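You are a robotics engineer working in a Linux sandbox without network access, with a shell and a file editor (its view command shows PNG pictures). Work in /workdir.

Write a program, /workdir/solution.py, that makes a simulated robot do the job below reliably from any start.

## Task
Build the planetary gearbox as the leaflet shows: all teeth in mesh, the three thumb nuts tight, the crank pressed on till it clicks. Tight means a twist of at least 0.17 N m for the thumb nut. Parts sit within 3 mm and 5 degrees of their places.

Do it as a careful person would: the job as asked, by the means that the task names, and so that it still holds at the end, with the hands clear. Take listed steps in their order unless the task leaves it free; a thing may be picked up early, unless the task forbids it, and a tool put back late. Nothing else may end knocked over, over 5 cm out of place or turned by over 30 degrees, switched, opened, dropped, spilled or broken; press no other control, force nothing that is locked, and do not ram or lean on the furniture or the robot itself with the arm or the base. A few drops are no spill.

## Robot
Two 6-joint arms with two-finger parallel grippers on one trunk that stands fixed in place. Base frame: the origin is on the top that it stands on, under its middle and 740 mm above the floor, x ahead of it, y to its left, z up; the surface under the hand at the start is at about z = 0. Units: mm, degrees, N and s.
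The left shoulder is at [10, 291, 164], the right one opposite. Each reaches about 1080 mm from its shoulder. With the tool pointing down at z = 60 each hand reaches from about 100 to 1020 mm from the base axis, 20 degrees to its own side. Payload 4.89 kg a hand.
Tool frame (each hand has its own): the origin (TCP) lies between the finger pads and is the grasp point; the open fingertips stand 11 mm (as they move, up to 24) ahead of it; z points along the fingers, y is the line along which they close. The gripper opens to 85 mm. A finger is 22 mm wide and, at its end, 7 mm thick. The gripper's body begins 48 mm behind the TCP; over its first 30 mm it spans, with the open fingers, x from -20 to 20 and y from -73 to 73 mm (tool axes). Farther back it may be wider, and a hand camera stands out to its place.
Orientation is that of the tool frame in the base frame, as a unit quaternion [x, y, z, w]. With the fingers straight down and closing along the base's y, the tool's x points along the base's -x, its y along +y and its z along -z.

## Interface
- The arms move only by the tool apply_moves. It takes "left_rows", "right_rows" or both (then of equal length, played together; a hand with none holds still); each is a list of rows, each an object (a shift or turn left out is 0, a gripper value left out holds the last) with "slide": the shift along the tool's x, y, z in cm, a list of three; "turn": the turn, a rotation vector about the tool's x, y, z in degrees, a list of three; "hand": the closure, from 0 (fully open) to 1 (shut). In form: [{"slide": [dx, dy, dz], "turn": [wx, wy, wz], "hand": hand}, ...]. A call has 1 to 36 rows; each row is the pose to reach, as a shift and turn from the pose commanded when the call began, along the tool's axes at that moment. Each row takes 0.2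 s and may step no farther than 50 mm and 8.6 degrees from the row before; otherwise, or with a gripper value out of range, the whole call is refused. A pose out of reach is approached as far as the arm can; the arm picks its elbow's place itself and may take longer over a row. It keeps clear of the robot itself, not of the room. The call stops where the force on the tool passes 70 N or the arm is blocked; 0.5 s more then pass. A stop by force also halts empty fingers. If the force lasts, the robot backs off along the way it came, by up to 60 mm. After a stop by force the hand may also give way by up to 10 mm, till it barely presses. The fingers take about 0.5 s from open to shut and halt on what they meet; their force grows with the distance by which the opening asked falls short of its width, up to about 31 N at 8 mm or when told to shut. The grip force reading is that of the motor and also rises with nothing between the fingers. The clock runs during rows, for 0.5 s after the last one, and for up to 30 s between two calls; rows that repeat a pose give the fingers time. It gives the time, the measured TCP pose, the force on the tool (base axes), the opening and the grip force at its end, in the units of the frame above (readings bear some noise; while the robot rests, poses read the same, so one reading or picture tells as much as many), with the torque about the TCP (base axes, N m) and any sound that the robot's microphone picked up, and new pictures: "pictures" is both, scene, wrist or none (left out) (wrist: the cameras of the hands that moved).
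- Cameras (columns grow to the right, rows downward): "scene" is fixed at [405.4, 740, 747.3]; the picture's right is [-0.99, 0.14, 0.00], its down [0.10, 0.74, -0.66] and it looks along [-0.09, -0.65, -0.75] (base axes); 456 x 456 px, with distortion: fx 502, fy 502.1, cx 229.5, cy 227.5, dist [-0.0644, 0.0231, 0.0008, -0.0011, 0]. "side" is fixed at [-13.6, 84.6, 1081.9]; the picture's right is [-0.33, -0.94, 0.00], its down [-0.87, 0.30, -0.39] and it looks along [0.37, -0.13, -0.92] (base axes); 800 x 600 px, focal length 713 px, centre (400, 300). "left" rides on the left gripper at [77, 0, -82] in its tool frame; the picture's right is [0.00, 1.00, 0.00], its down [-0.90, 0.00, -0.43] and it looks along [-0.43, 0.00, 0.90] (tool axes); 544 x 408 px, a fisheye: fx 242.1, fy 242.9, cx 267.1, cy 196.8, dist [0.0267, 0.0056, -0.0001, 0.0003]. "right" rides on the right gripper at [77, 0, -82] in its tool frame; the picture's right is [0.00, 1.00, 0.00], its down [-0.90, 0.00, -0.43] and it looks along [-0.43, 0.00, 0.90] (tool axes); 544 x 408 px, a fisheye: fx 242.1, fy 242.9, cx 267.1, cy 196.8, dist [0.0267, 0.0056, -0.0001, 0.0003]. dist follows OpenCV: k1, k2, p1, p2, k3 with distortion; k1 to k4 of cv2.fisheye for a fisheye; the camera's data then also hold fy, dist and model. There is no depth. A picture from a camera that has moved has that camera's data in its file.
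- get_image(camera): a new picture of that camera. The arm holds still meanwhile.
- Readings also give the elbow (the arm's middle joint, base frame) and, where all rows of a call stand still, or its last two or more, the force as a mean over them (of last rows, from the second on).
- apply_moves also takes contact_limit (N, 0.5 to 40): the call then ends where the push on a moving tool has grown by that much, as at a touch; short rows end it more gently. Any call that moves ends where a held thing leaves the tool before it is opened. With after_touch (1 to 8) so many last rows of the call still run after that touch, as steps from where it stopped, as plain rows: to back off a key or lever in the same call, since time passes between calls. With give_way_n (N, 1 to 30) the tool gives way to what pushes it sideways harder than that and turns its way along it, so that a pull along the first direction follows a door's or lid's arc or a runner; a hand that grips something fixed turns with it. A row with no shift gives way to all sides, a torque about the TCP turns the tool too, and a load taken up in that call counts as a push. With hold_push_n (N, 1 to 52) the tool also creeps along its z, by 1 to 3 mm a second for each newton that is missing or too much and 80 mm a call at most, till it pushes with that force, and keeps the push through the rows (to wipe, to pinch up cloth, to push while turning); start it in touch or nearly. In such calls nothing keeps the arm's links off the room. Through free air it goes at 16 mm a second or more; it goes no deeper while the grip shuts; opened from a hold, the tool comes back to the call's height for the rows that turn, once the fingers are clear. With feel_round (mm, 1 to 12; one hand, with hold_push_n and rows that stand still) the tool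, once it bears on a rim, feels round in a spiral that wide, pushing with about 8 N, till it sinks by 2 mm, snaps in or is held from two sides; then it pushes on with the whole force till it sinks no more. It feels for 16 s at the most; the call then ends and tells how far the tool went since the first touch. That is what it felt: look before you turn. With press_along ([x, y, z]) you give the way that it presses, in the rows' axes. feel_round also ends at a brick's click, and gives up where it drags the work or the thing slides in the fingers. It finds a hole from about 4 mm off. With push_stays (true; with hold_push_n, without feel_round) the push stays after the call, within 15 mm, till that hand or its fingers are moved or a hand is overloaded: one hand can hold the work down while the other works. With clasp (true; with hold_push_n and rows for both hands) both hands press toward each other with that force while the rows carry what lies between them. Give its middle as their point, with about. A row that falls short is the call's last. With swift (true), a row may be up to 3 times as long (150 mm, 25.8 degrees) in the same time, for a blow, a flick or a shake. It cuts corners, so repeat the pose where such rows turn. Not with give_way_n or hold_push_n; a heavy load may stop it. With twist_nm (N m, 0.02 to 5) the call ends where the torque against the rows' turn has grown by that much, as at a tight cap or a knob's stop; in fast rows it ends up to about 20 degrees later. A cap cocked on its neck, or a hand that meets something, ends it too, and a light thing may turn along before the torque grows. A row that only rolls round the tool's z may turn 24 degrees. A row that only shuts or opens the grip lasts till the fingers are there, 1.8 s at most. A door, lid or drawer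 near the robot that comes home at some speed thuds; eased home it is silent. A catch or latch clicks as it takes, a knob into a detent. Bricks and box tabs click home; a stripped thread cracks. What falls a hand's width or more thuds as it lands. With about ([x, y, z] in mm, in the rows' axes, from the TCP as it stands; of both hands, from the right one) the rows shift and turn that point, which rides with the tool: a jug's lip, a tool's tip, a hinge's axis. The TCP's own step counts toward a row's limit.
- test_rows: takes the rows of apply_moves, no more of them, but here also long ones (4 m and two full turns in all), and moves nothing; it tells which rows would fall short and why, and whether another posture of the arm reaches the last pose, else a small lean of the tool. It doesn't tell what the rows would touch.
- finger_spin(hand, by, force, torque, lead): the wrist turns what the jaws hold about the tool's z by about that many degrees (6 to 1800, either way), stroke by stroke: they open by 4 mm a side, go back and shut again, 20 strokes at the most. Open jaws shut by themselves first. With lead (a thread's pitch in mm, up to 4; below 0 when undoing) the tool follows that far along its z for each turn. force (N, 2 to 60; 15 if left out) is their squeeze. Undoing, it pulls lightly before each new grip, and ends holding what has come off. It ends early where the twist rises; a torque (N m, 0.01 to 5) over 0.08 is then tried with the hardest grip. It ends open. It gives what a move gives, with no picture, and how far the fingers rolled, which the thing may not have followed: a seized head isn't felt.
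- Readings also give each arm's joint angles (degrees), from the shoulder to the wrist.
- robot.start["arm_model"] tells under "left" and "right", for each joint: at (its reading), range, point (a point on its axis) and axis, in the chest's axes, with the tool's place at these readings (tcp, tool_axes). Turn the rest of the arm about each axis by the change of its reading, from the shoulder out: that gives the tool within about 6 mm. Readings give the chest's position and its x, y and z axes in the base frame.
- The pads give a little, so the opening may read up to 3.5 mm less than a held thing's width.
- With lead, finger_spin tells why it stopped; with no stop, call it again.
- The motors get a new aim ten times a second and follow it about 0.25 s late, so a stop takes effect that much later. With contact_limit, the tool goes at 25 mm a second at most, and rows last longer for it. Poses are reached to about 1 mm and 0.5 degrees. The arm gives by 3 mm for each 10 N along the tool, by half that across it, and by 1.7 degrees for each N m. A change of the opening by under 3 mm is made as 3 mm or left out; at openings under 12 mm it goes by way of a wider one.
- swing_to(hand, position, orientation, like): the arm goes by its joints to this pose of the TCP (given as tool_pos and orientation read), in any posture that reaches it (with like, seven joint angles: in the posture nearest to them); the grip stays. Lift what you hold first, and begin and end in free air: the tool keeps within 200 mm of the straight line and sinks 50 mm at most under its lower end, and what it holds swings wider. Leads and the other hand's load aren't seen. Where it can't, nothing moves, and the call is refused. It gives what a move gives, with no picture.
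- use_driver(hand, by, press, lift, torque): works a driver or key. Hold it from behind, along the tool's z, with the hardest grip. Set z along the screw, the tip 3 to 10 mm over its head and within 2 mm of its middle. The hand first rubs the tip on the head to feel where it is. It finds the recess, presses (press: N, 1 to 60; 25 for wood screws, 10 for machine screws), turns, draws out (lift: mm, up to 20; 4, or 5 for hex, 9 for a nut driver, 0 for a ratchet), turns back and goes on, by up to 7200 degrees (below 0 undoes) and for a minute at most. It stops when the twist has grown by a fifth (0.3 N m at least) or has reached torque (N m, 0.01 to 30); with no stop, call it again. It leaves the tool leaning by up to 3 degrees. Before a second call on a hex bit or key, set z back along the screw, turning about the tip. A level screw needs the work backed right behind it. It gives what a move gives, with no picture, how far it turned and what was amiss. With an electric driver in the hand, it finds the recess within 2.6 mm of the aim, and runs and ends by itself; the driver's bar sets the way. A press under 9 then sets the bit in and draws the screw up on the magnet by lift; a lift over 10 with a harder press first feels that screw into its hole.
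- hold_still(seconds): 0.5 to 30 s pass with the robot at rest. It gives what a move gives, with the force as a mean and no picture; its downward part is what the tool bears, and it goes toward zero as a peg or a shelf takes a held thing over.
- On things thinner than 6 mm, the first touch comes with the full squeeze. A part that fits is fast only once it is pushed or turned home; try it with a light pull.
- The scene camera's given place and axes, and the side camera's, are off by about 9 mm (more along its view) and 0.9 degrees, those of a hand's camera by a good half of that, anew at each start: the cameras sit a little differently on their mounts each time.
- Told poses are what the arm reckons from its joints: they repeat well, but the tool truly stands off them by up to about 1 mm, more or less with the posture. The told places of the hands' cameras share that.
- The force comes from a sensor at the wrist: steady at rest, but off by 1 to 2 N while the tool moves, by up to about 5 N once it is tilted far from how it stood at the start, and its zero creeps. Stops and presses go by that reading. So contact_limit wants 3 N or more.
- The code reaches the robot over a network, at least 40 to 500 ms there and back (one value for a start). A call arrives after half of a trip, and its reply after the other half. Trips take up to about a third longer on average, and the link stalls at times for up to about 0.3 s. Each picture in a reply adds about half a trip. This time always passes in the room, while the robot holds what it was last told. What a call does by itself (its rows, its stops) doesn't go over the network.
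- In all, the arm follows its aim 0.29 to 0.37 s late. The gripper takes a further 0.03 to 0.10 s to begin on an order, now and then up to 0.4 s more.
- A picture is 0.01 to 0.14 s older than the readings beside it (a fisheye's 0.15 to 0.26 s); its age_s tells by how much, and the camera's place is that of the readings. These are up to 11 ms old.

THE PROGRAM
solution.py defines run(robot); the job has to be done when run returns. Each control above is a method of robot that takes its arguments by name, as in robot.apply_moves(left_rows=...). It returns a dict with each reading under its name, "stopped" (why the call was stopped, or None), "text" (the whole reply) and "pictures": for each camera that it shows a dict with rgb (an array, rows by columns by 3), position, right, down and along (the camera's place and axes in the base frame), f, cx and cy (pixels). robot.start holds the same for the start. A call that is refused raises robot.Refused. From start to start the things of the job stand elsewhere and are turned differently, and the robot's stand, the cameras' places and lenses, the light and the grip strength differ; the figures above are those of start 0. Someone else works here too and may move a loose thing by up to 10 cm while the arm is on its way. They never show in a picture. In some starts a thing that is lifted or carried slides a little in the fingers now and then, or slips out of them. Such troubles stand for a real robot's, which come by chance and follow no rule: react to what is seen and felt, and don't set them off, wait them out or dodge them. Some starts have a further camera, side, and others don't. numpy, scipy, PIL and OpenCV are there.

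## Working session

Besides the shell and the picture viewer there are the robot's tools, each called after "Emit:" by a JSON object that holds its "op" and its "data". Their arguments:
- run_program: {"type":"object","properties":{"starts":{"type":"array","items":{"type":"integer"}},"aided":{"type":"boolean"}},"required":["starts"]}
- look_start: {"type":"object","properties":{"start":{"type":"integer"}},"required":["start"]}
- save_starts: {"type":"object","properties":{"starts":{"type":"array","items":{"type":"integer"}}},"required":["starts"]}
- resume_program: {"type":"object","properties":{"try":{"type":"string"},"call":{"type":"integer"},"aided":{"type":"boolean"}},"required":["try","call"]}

Start 0 reads:
clock: 0.0
left_tool_pos: [554.6, 84.2, 294.8]
left_orientation: [0.0, 1.0, 0.0, 0.0]
left_contact_force: [0.0, 0.0, 0.0]
left_wrist_torque: [0.0, 0.0, 0.0]
left_grip_width: 85.2
left_gripper_force: 0.0
left_joint angles: [21.2, 12.6, 0.0, 83.5, 96.1, 90.0, 21.2]
left_elbow: [144.0, 380.2, 579.1]
right_tool_pos: [536.2, -415.5, 261.3]
right_orientation: [0.0, 1.0, 0.0, 0.0]
right_contact_force: [0.0, 0.0, 0.0]
right_wrist_torque: [0.0, 0.0, 0.0]
right_grip_width: 85.2
right_gripper_force: 0.1
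right_joint angles: [-15.8, -3.4, 0.0, 106.0, 102.5, 90.0, -15.8]
right_elbow: [37.0, -405.9, 588.0]
chest position: [-0.2, -0.0, 164.0]
chest axes: [[1.0, 0.0, 0.0], [0.0, 1.0, 0.0], [0.0, 0.0, 1.0]]
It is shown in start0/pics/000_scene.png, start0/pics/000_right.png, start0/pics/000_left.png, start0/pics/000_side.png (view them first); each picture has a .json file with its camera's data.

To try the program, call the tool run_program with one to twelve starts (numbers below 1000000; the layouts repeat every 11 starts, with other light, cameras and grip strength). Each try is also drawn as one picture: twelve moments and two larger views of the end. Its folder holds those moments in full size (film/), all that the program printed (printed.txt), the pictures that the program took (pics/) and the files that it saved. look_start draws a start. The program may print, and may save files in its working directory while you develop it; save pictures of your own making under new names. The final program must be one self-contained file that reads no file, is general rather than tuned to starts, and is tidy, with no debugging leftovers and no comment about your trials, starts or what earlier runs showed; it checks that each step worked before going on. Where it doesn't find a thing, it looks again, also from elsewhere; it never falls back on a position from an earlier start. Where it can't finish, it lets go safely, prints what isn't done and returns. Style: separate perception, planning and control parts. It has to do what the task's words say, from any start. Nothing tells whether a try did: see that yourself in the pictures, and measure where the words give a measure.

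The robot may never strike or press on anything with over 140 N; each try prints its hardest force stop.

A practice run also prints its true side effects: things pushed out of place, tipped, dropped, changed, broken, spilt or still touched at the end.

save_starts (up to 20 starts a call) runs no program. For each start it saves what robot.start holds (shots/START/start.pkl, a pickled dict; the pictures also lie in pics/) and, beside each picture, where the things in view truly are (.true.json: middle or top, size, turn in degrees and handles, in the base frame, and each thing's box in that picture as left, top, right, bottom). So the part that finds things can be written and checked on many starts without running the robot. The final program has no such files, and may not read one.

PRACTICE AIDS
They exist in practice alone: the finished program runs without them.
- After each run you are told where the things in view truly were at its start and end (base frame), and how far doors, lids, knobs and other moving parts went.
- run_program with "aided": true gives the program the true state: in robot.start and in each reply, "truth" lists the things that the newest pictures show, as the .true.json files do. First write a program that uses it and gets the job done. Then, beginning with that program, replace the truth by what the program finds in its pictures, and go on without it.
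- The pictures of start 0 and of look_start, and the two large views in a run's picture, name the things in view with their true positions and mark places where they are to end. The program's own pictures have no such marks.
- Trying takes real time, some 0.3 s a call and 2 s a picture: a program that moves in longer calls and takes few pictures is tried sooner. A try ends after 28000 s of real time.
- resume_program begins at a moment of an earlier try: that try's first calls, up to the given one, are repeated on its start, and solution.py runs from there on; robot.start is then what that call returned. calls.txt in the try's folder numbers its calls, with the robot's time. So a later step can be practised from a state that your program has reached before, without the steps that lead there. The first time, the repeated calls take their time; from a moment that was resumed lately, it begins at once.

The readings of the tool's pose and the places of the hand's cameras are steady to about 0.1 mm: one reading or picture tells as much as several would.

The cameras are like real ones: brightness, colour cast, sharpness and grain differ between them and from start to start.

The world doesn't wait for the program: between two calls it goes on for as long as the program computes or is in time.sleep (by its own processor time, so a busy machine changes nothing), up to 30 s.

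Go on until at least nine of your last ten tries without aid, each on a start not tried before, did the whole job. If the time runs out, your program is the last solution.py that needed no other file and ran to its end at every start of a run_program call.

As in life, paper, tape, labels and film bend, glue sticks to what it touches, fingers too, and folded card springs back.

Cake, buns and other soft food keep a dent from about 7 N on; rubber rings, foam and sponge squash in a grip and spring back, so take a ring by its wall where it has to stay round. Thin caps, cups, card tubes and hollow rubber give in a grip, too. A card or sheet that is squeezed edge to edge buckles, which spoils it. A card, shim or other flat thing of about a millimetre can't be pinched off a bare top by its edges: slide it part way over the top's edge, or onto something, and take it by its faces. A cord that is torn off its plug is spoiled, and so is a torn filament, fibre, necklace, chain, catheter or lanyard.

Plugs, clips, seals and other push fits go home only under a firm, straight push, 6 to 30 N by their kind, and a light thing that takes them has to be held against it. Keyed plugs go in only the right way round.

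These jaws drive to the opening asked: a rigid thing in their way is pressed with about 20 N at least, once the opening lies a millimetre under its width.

```bash
cd /workdir; ls -laR . | head -60; nproc; free -g; python3 -c "import sys,numpy,scipy,cv2,PIL; print(sys.version, numpy.__version__, scipy.__version__, cv2.__version__, PIL.__version__)"; pip list 2>/dev/null
```

```text
.:
total 16
drwxr-xr-x  4 agent agent 4096 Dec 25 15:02 .
drwxr-xr-x 22 root  root  4096 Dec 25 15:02 ..
drwxr-xr-x  2 agent agent 4096 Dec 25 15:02 pics
drwxr-xr-x  3 agent agent 4096 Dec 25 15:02 start0

./pics:
total 8
drwxr-xr-x 2 agent agent 4096 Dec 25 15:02 .
drwxr-xr-x 4 agent agent 4096 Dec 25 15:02 ..

./start0:
total 12
drwxr-xr-x 3 agent agent 4096 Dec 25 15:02 .
drwxr-xr-x 4 agent agent 4096 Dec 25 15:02 ..
drwxr-xr-x 2 agent agent 4096 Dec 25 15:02 pics

./start0/pics:
total 1536
drwxr-xr-x 2 agent agent   4096 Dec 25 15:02 .
drwxr-xr-x 3 agent agent   4096 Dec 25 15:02 ..
-rw-r--r-- 1 agent agent    263 Jan  1  1970 000_left.json
-rw-r--r-- 1 agent agent 296136 Jan  1  1970 000_left.png
-rw-r--r-- 1 agent agent    266 Jan  1  1970 000_right.json
-rw-r--r-- 1 agent agent 287148 Jan  1  1970 000_right.png
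-rw-r--r-- 1 agent agent    273 Jan  1  1970 000_scene.json
-rw-r--r-- 1 agent agent 314572 Jan  1  1970 000_scene.png
-rw-r--r-- 1 agent agent    196 Jan  1  1970 000_side.json
-rw-r--r-- 1 agent agent 639525 Jan  1  1970 000_side.png
2
               total        used        free      shared  buff/cache   available
Mem:               3           0           3           0           0           3
Swap:              0           0           0
3.13.15 (main, Aug  5 2026, 12:25:43) [GCC 15.3.0] 2.3.5 1.16.1 4.12.0 12.3.0
```

View /workdir/start0/pics/000_scene.png

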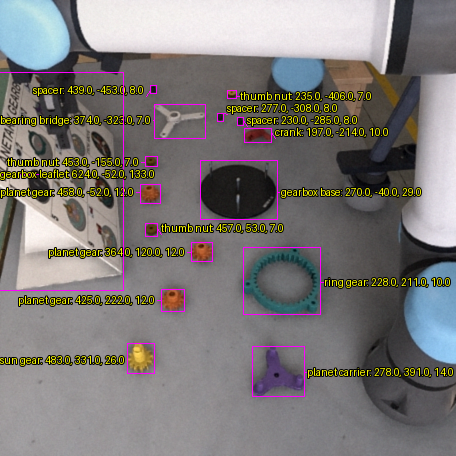

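View /workdir/start0/pics/000_right.png

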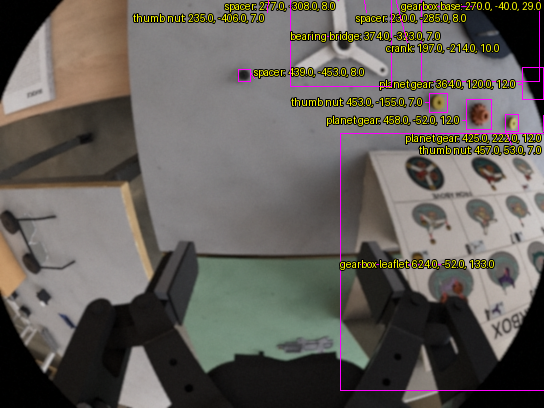

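View /workdir/start0/pics/000_left.png

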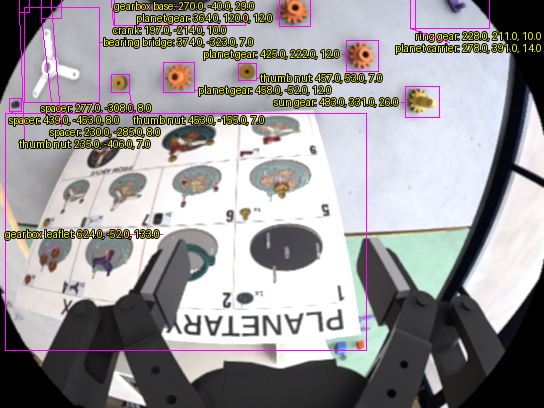

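View /workdir/start0/pics/000_side.png

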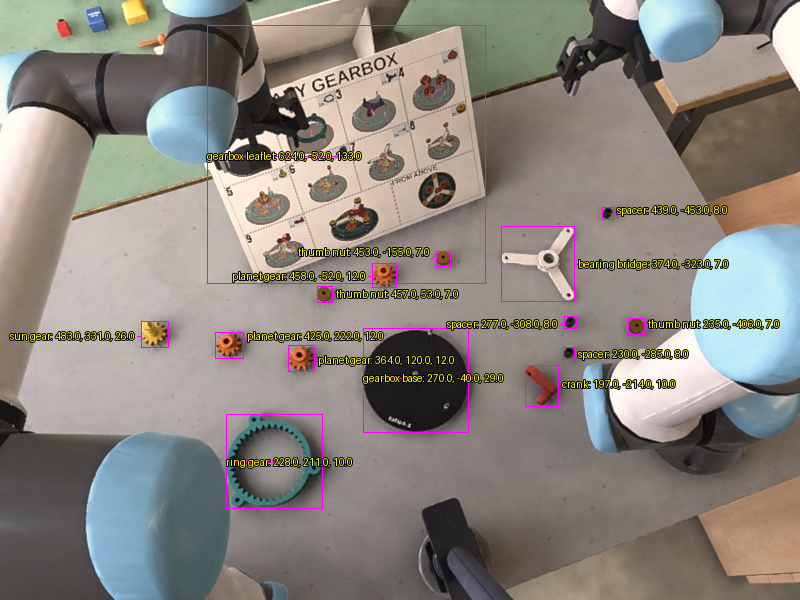

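Emit:
{"op": "save_starts", "data": {"starts": [0,1,2,3,4,5,6,7,8,9,10,11,12,13,14,15,16,17,18,19]}}

```text
shots/0: start.pkl, pics/000_scene.true.json, pics/000_right.true.json, pics/000_left.true.json, pics/000_side.true.json
shots/1: start.pkl, pics/000_scene.true.json, pics/000_right.true.json, pics/000_left.true.json, pics/000_side.true.json
shots/2: start.pkl, pics/000_scene.true.json, pics/000_right.true.json, pics/000_left.true.json, pics/000_side.true.json
shots/3: start.pkl, pics/000_scene.true.json, pics/000_right.true.json, pics/000_left.true.json, pics/000_side.true.json
shots/4: start.pkl, pics/000_scene.true.json, pics/000_right.true.json, pics/000_left.true.json, pics/000_side.true.json
shots/5: start.pkl, pics/000_scene.true.json, pics/000_right.true.json, pics/000_left.true.json, pics/000_side.true.json
shots/6: start.pkl, pics/000_scene.true.json, pics/000_right.true.json, pics/000_left.true.json, pics/000_side.true.json
shots/7: start.pkl, pics/000_scene.true.json, pics/000_right.true.json, pics/000_left.true.json, pics/000_side.true.json
shots/8: start.pkl, pics/000_scene.true.json, pics/000_right.true.json, pics/000_left.true.json, pics/000_side.true.json
shots/9: start.pkl, pics/000_scene.true.json, pics/000_right.true.json, pics/000_left.true.json, pics/000_side.true.json
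shots/10: start.pkl, pics/000_scene.true.json, pics/000_right.true.json, pics/000_left.true.json, pics/000_side.true.json
shots/11: start.pkl, pics/000_scene.true.json, pics/000_right.true.json, pics/000_left.true.json, pics/000_side.true.json
shots/12: start.pkl, pics/000_scene.true.json, pics/000_right.true.json, pics/000_left.true.json, pics/000_side.true.json
shots/13: start.pkl, pics/000_scene.true.json, pics/000_right.true.json, pics/000_left.true.json, pics/000_side.true.json
shots/14: start.pkl, pics/000_scene.true.json, pics/000_right.true.json, pics/000_left.true.json, pics/000_side.true.json
shots/15: start.pkl, pics/000_scene.true.json, pics/000_right.true.json, pics/000_left.true.json, pics/000_side.true.json
shots/16: start.pkl, pics/000_scene.true.json, pics/000_right.true.json, pics/000_left.true.json, pics/000_side.true.json
shots/17: start.pkl, pics/000_scene.true.json, pics/000_right.true.json, pics/000_left.true.json, pics/000_side.true.json
shots/18: start.pkl, pics/000_scene.true.json, pics/000_right.true.json, pics/000_left.true.json, pics/000_side.true.json
shots/19: start.pkl, pics/000_scene.true.json, pics/000_right.true.json, pics/000_left.true.json, pics/000_side.true.json
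```

```bash
cd /workdir; cat start0/pics/*.json; ls -R shots | head -40
```

```text
{"position": [477.9, 84.5, 376.6], "right": [-0.0001, 1.0, 0.0001], "down": [0.9032, 0.0, 0.4294], "along": [0.4294, 0.0001, -0.9032], "f": 242.1, "cx": 267.1, "cy": 196.8, "fy": 242.9, "dist": [0.0267, 0.0056, -0.0001, 0.0003], "model": "fisheye", "age_s": 0.24}{"position": [458.3, -415.9, 342.8], "right": [-0.0001, 1.0, 0.0002], "down": [0.9032, 0.0, 0.4294], "along": [0.4294, 0.0003, -0.9032], "f": 242.1, "cx": 267.1, "cy": 196.8, "fy": 242.9, "dist": [0.0267, 0.0056, -0.0001, 0.0003], "model": "fisheye", "age_s": 0.229}{"position": [405.4, 740.0, 747.3], "right": [-0.9902, 0.1396, 0.0], "down": [0.1049, 0.7442, -0.6597], "along": [-0.0921, -0.6532, -0.7516], "f": 502.0, "cx": 229.5, "cy": 227.5, "fy": 502.1, "dist": [-0.0644, 0.0231, 0.0008, -0.0011, 0], "model": "radial", "age_s": 0.04}{"position": [-13.6, 84.6, 1081.9], "right": [-0.3289, -0.9444, 0.0], "down": [-0.8703, 0.3031, -0.3881], "along": [0.3665, -0.1276, -0.9216], "f": 712.8, "cx": 400.0, "cy": 300.0, "age_s": 0.081}shots:
0
1
10
11
12
13
14
15
16
17
18
19
2
3
4
5
6
7
8
9

shots/0:
pics
start.pkl

shots/0/pics:
000_left.json
000_left.png
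000_left.true.json
000_right.json
000_right.png
000_right.true.json
000_scene.json
000_scene.png
000_scene.true.json
000_side.json
000_side.png
000_side.true.json
```

```bash
cd /workdir; cat shots/0/pics/000_side.true.json; echo; python3 -c "
import pickle
s=pickle.load(open('shots/0/start.pkl','rb'))
for k,v in s.items():
    if k=='pictures':
        for c,p in v.items(): print(c,{a:(b if a!='rgb' else b.shape) for a,b in p.items()})
    else: print(k,':',v)
"
```

```text
{"time_s": 0.0, "things": [{"name": "gearbox base", "centre": [270.0, -40.0, 29.0], "size": [164.0, 164.0, 58.0], "yaw": -129.0, "tilt": 0, "foot_top_z": [0.0, 58.0], "box": [363, 328, 468, 432]}, {"name": "ring gear", "centre": [228.0, 211.0, 10.0], "size": [138.0, 140.0, 20.0], "yaw": -87.0, "tilt": 0, "foot_top_z": [0.0, 20.0], "box": [226, 414, 322, 508]}, {"name": "planet carrier", "centre": [278.0, 391.0, 14.0], "size": [82.0, 74.0, 28.0], "yaw": 121.0, "tilt": 0, "foot_top_z": [0.0, 28.0]}, {"name": "planet gear", "centre": [364.0, 120.0, 12.0], "size": [41.0, 41.0, 24.0], "yaw": 125.0, "tilt": 0, "foot_top_z": [0.0, 24.0], "box": [288, 345, 314, 371]}, {"name": "planet gear", "centre": [458.0, -52.0, 12.0], "size": [41.0, 41.0, 24.0], "yaw": 120.0, "tilt": 0, "foot_top_z": [0.0, 24.0], "box": [372, 263, 396, 287]}, {"name": "planet gear", "centre": [425.0, 222.0, 12.0], "size": [41.0, 41.0, 24.0], "yaw": -76.0, "tilt": 0, "foot_top_z": [0.0, 24.0], "box": [215, 332, 243, 358]}, {"name": "sun gear", "centre": [483.0, 331.0, 26.0], "size": [41.0, 41.0, 52.0], "yaw": 122.0, "tilt": 0, "foot_top_z": [0.0, 52.0], "box": [141, 321, 168, 347]}, {"name": "spacer", "centre": [277.0, -308.0, 8.0], "size": [15.0, 14.0, 15.0], "yaw": -152.0, "tilt": 0, "foot_top_z": [0.0, 15.0], "box": [564, 316, 576,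 328]}, {"name": "spacer", "centre": [439.0, -453.0, 8.0], "size": [15.0, 14.0, 15.0], "yaw": -97.0, "tilt": 0, "foot_top_z": [0.0, 15.0], "box": [602, 207, 613, 219]}, {"name": "spacer", "centre": [230.0, -285.0, 8.0], "size": [15.0, 14.0, 15.0], "yaw": -114.0, "tilt": 0, "foot_top_z": [0.0, 15.0], "box": [563, 347, 574, 359]}, {"name": "bearing bridge", "centre": [374.0, -323.0, 7.0], "size": [137.0, 121.0, 14.0], "yaw": 96.0, "tilt": 0, "foot_top_z": [0.0, 14.0], "box": [501, 226, 574, 301]}, {"name": "thumb nut", "centre": [457.0, 53.0, 7.0], "size": [24.0, 23.0, 13.0], "yaw": 112.0, "tilt": 0, "foot_top_z": [0.0, 13.0], "box": [317, 286, 332, 302]}, {"name": "thumb nut", "centre": [235.0, -406.0, 7.0], "size": [24.0, 23.0, 13.0], "yaw": 118.0, "tilt": 0, "foot_top_z": [0.0, 13.0], "box": [628, 318, 644, 334]}, {"name": "thumb nut", "centre": [453.0, -155.0, 7.0], "size": [24.0, 23.0, 13.0], "yaw": -26.0, "tilt": 0, "foot_top_z": [0.0, 13.0], "box": [436, 251, 450, 266]}, {"name": "crank", "centre": [197.0, -214.0, 10.0], "size": [58.0, 24.0, 36.0], "yaw": -153.0, "tilt": 90, "foot_top_z": [-5.0, 25.0], "box": [525, 365, 558, 406]}, {"name": "gearbox leaflet", "centre": [624.0, -52.0, 133.0], "size": [420.0, 193.0, 265.0], "yaw": -86.0, "tilt": 0, "foot_top_z": [0.0, 265.0], "box": [207, 25, 485, 283]}]}
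stopped : None
text : clock: 0.0
left_tool_pos: [554.6, 84.2, 294.8]
left_orientation: [0.0, 1.0, 0.0, 0.0]
left_contact_force: [0.0, 0.0, 0.0]
left_wrist_torque: [0.0, 0.0, 0.0]
left_grip_width: 85.2
left_gripper_force: 0.0
left_joint angles: [21.2, 12.6, 0.0, 83.5, 96.1, 90.0, 21.2]
left_elbow: [144.0, 380.2, 579.1]
right_tool_pos: [536.2, -415.5, 261.3]
right_orientation: [0.0, 1.0, 0.0, 0.0]
right_contact_force: [0.0, 0.0, 0.0]
right_wrist_torque: [0.0, 0.0, 0.0]
right_grip_width: 85.2
right_gripper_force: 0.1
right_joint angles: [-15.8, -3.4, 0.0, 106.0, 102.5, 90.0, -15.8]
right_elbow: [37.0, -405.9, 588.0]
chest position: [-0.2, -0.0, 164.0]
chest axes: [[1.0, 0.0, 0.0], [0.0, 1.0, 0.0], [0.0, 0.0, 1.0]]
clock : 0.0
left_tool_pos : [554.6, 84.2, 294.8]
left_orientation : [0.0, 1.0, 0.0, 0.0]
left_contact_force : [0.0, 0.0, 0.0]
left_wrist_torque : [0.0, 0.0, 0.0]
left_grip_width : 85.2
left_gripper_force : 0.0
left_joint angles : [21.2, 12.6, 0.0, 83.5, 96.1, 90.0, 21.2]
left_elbow : [144.0, 380.2, 579.1]
right_tool_pos : [536.2, -415.5, 261.3]
right_orientation : [0.0, 1.0, 0.0, 0.0]
right_contact_force : [0.0, 0.0, 0.0]
right_wrist_torque : [0.0, 0.0, 0.0]
right_grip_width : 85.2
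right_gripper_force : 0.1
right_joint angles : [-15.8, -3.4, 0.0, 106.0, 102.5, 90.0, -15.8]
right_elbow : [37.0, -405.9, 588.0]
chest position : [-0.2, -0.0, 164.0]
chest axes : [[1.0, 0.0, 0.0], [0.0, 1.0, 0.0], [0.0, 0.0, 1.0]]
scene {'position': array([405.4, 740. , 747.3]), 'right': array([-0.9902,  0.1396,  0.    ]), 'down': array([ 0.1049,  0.7442, -0.6597]), 'along': array([-0.0921, -0.6532, -0.7516]), 'f': 502.0, 'cx': 229.5, 'cy': 227.5, 'fy': 502.1, 'dist': array([-0.0644,  0.0231,  0.0008, -0.0011,  0.    ]), 'model': 'radial', 'age_s': 0.04, 'rgb': (456, 456, 3)}
right {'position': array([ 458.3, -415.9,  342.8]), 'right': array([-1.e-04,  1.e+00,  2.e-04]), 'down': array([0.9032, 0.    , 0.4294]), 'along': array([ 4.294e-01,  3.000e-04, -9.032e-01]), 'f': 242.1, 'cx': 267.1, 'cy': 196.8, 'fy': 242.9, 'dist': array([ 0.0267,  0.0056, -0.0001,  0.0003]), 'model': 'fisheye', 'age_s': 0.229, 'rgb': (408, 544, 3)}
left {'position': array([477.9,  84.5, 376.6]), 'right': array([-1.e-04,  1.e+00,  1.e-04]), 'down': array([0.9032, 0.    , 0.4294]), 'along': array([ 4.294e-01,  1.000e-04, -9.032e-01]), 'f': 242.1, 'cx': 267.1, 'cy': 196.8, 'fy': 242.9, 'dist': array([ 0.0267,  0.0056, -0.0001,  0.0003]), 'model': 'fisheye', 'age_s': 0.24, 'rgb': (408, 544, 3)}
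side {'position': array([ -13.6,   84.6, 1081.9]), 'right': array([-0.3289, -0.9444,  0.    ]), 'down': array([-0.8703,  0.3031, -0.3881]), 'along': array([ 0.3665, -0.1276, -0.9216]), 'f': 712.8, 'cx': 400.0, 'cy': 300.0, 'age_s': 0.081, 'rgb': (600, 800, 3)}
arm_model : {'left': {'at': [21.2, 12.62, 0.0, 83.54, 96.13, 90.0, 21.2], 'range': [[-170.0, 170.0], [-95.0, 112.0], [0.0, 0.0], [2.0, 164.0], [-66.0, 273.0], [-170.0, 170.0], [-175.0, 175.0]], 'point': [[60.0, 420.0, 0.0], [10.1, 291.3, 0.0], [10.1, 291.3, 0.0], [144.0, 379.9, 414.8], [507.4, 239.0, 372.7], [461.5, 120.6, 372.7], [554.7, 84.4, 272.7]], 'axis': [[0.0, 0.0, -1.0], [0.3616, 0.9323, 0.0], [0.0, 0.0, 0.0], [0.3616, 0.9323, 0.0], [-0.3616, -0.9323, 0.0], [0.9323, -0.3616, -0.0005], [0.0004, -0.0002, 1.0]], 'slides': [False, False, False, False, False, False, False], 'tcp': [554.6, 84.5, 130.6], 'tool_axes': [[-1.0, -0.0001, 0.0004], [-0.0001, 1.0, 0.0002], [-0.0004, 0.0002, -1.0]]}, 'right': {'at': [-15.79, -3.45, 0.0, 105.96, 102.49, 90.0, -15.79], 'range': [[-170.0, 170.0], [-95.0, 112.0], [0.0, 0.0], [2.0, 164.0], [-66.0, 273.0], [-170.0, 170.0], [-175.0, 175.0]], 'point': [[60.0, -420.0, 0.0], [97.5, -287.2, 0.0], [97.5, -287.2, 0.0], [37.3, -406.3, 424.3], [405.6, -510.4, 339.3], [440.1, -388.2, 339.3], [536.3, -415.4, 239.3]], 'axis': [[0.0, 0.0, 1.0], [0.2721, 0.9623, 0.0], [0.0, 0.0, 0.0], [0.2721, 0.9623, 0.0], [-0.2721, -0.9623, 0.0], [-0.9623, 0.2721, 0.0004], [-0.0004, 0.0, -1.0]], 'slides': [False, False, False, False, False, False, False], 'tcp': [536.3, -415.4, 97.2], 'tool_axes': [[-1.0, -0.0001, 0.0004], [-0.0001, 1.0, 0.0], [-0.0004, 0.0, -1.0]]}}
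```

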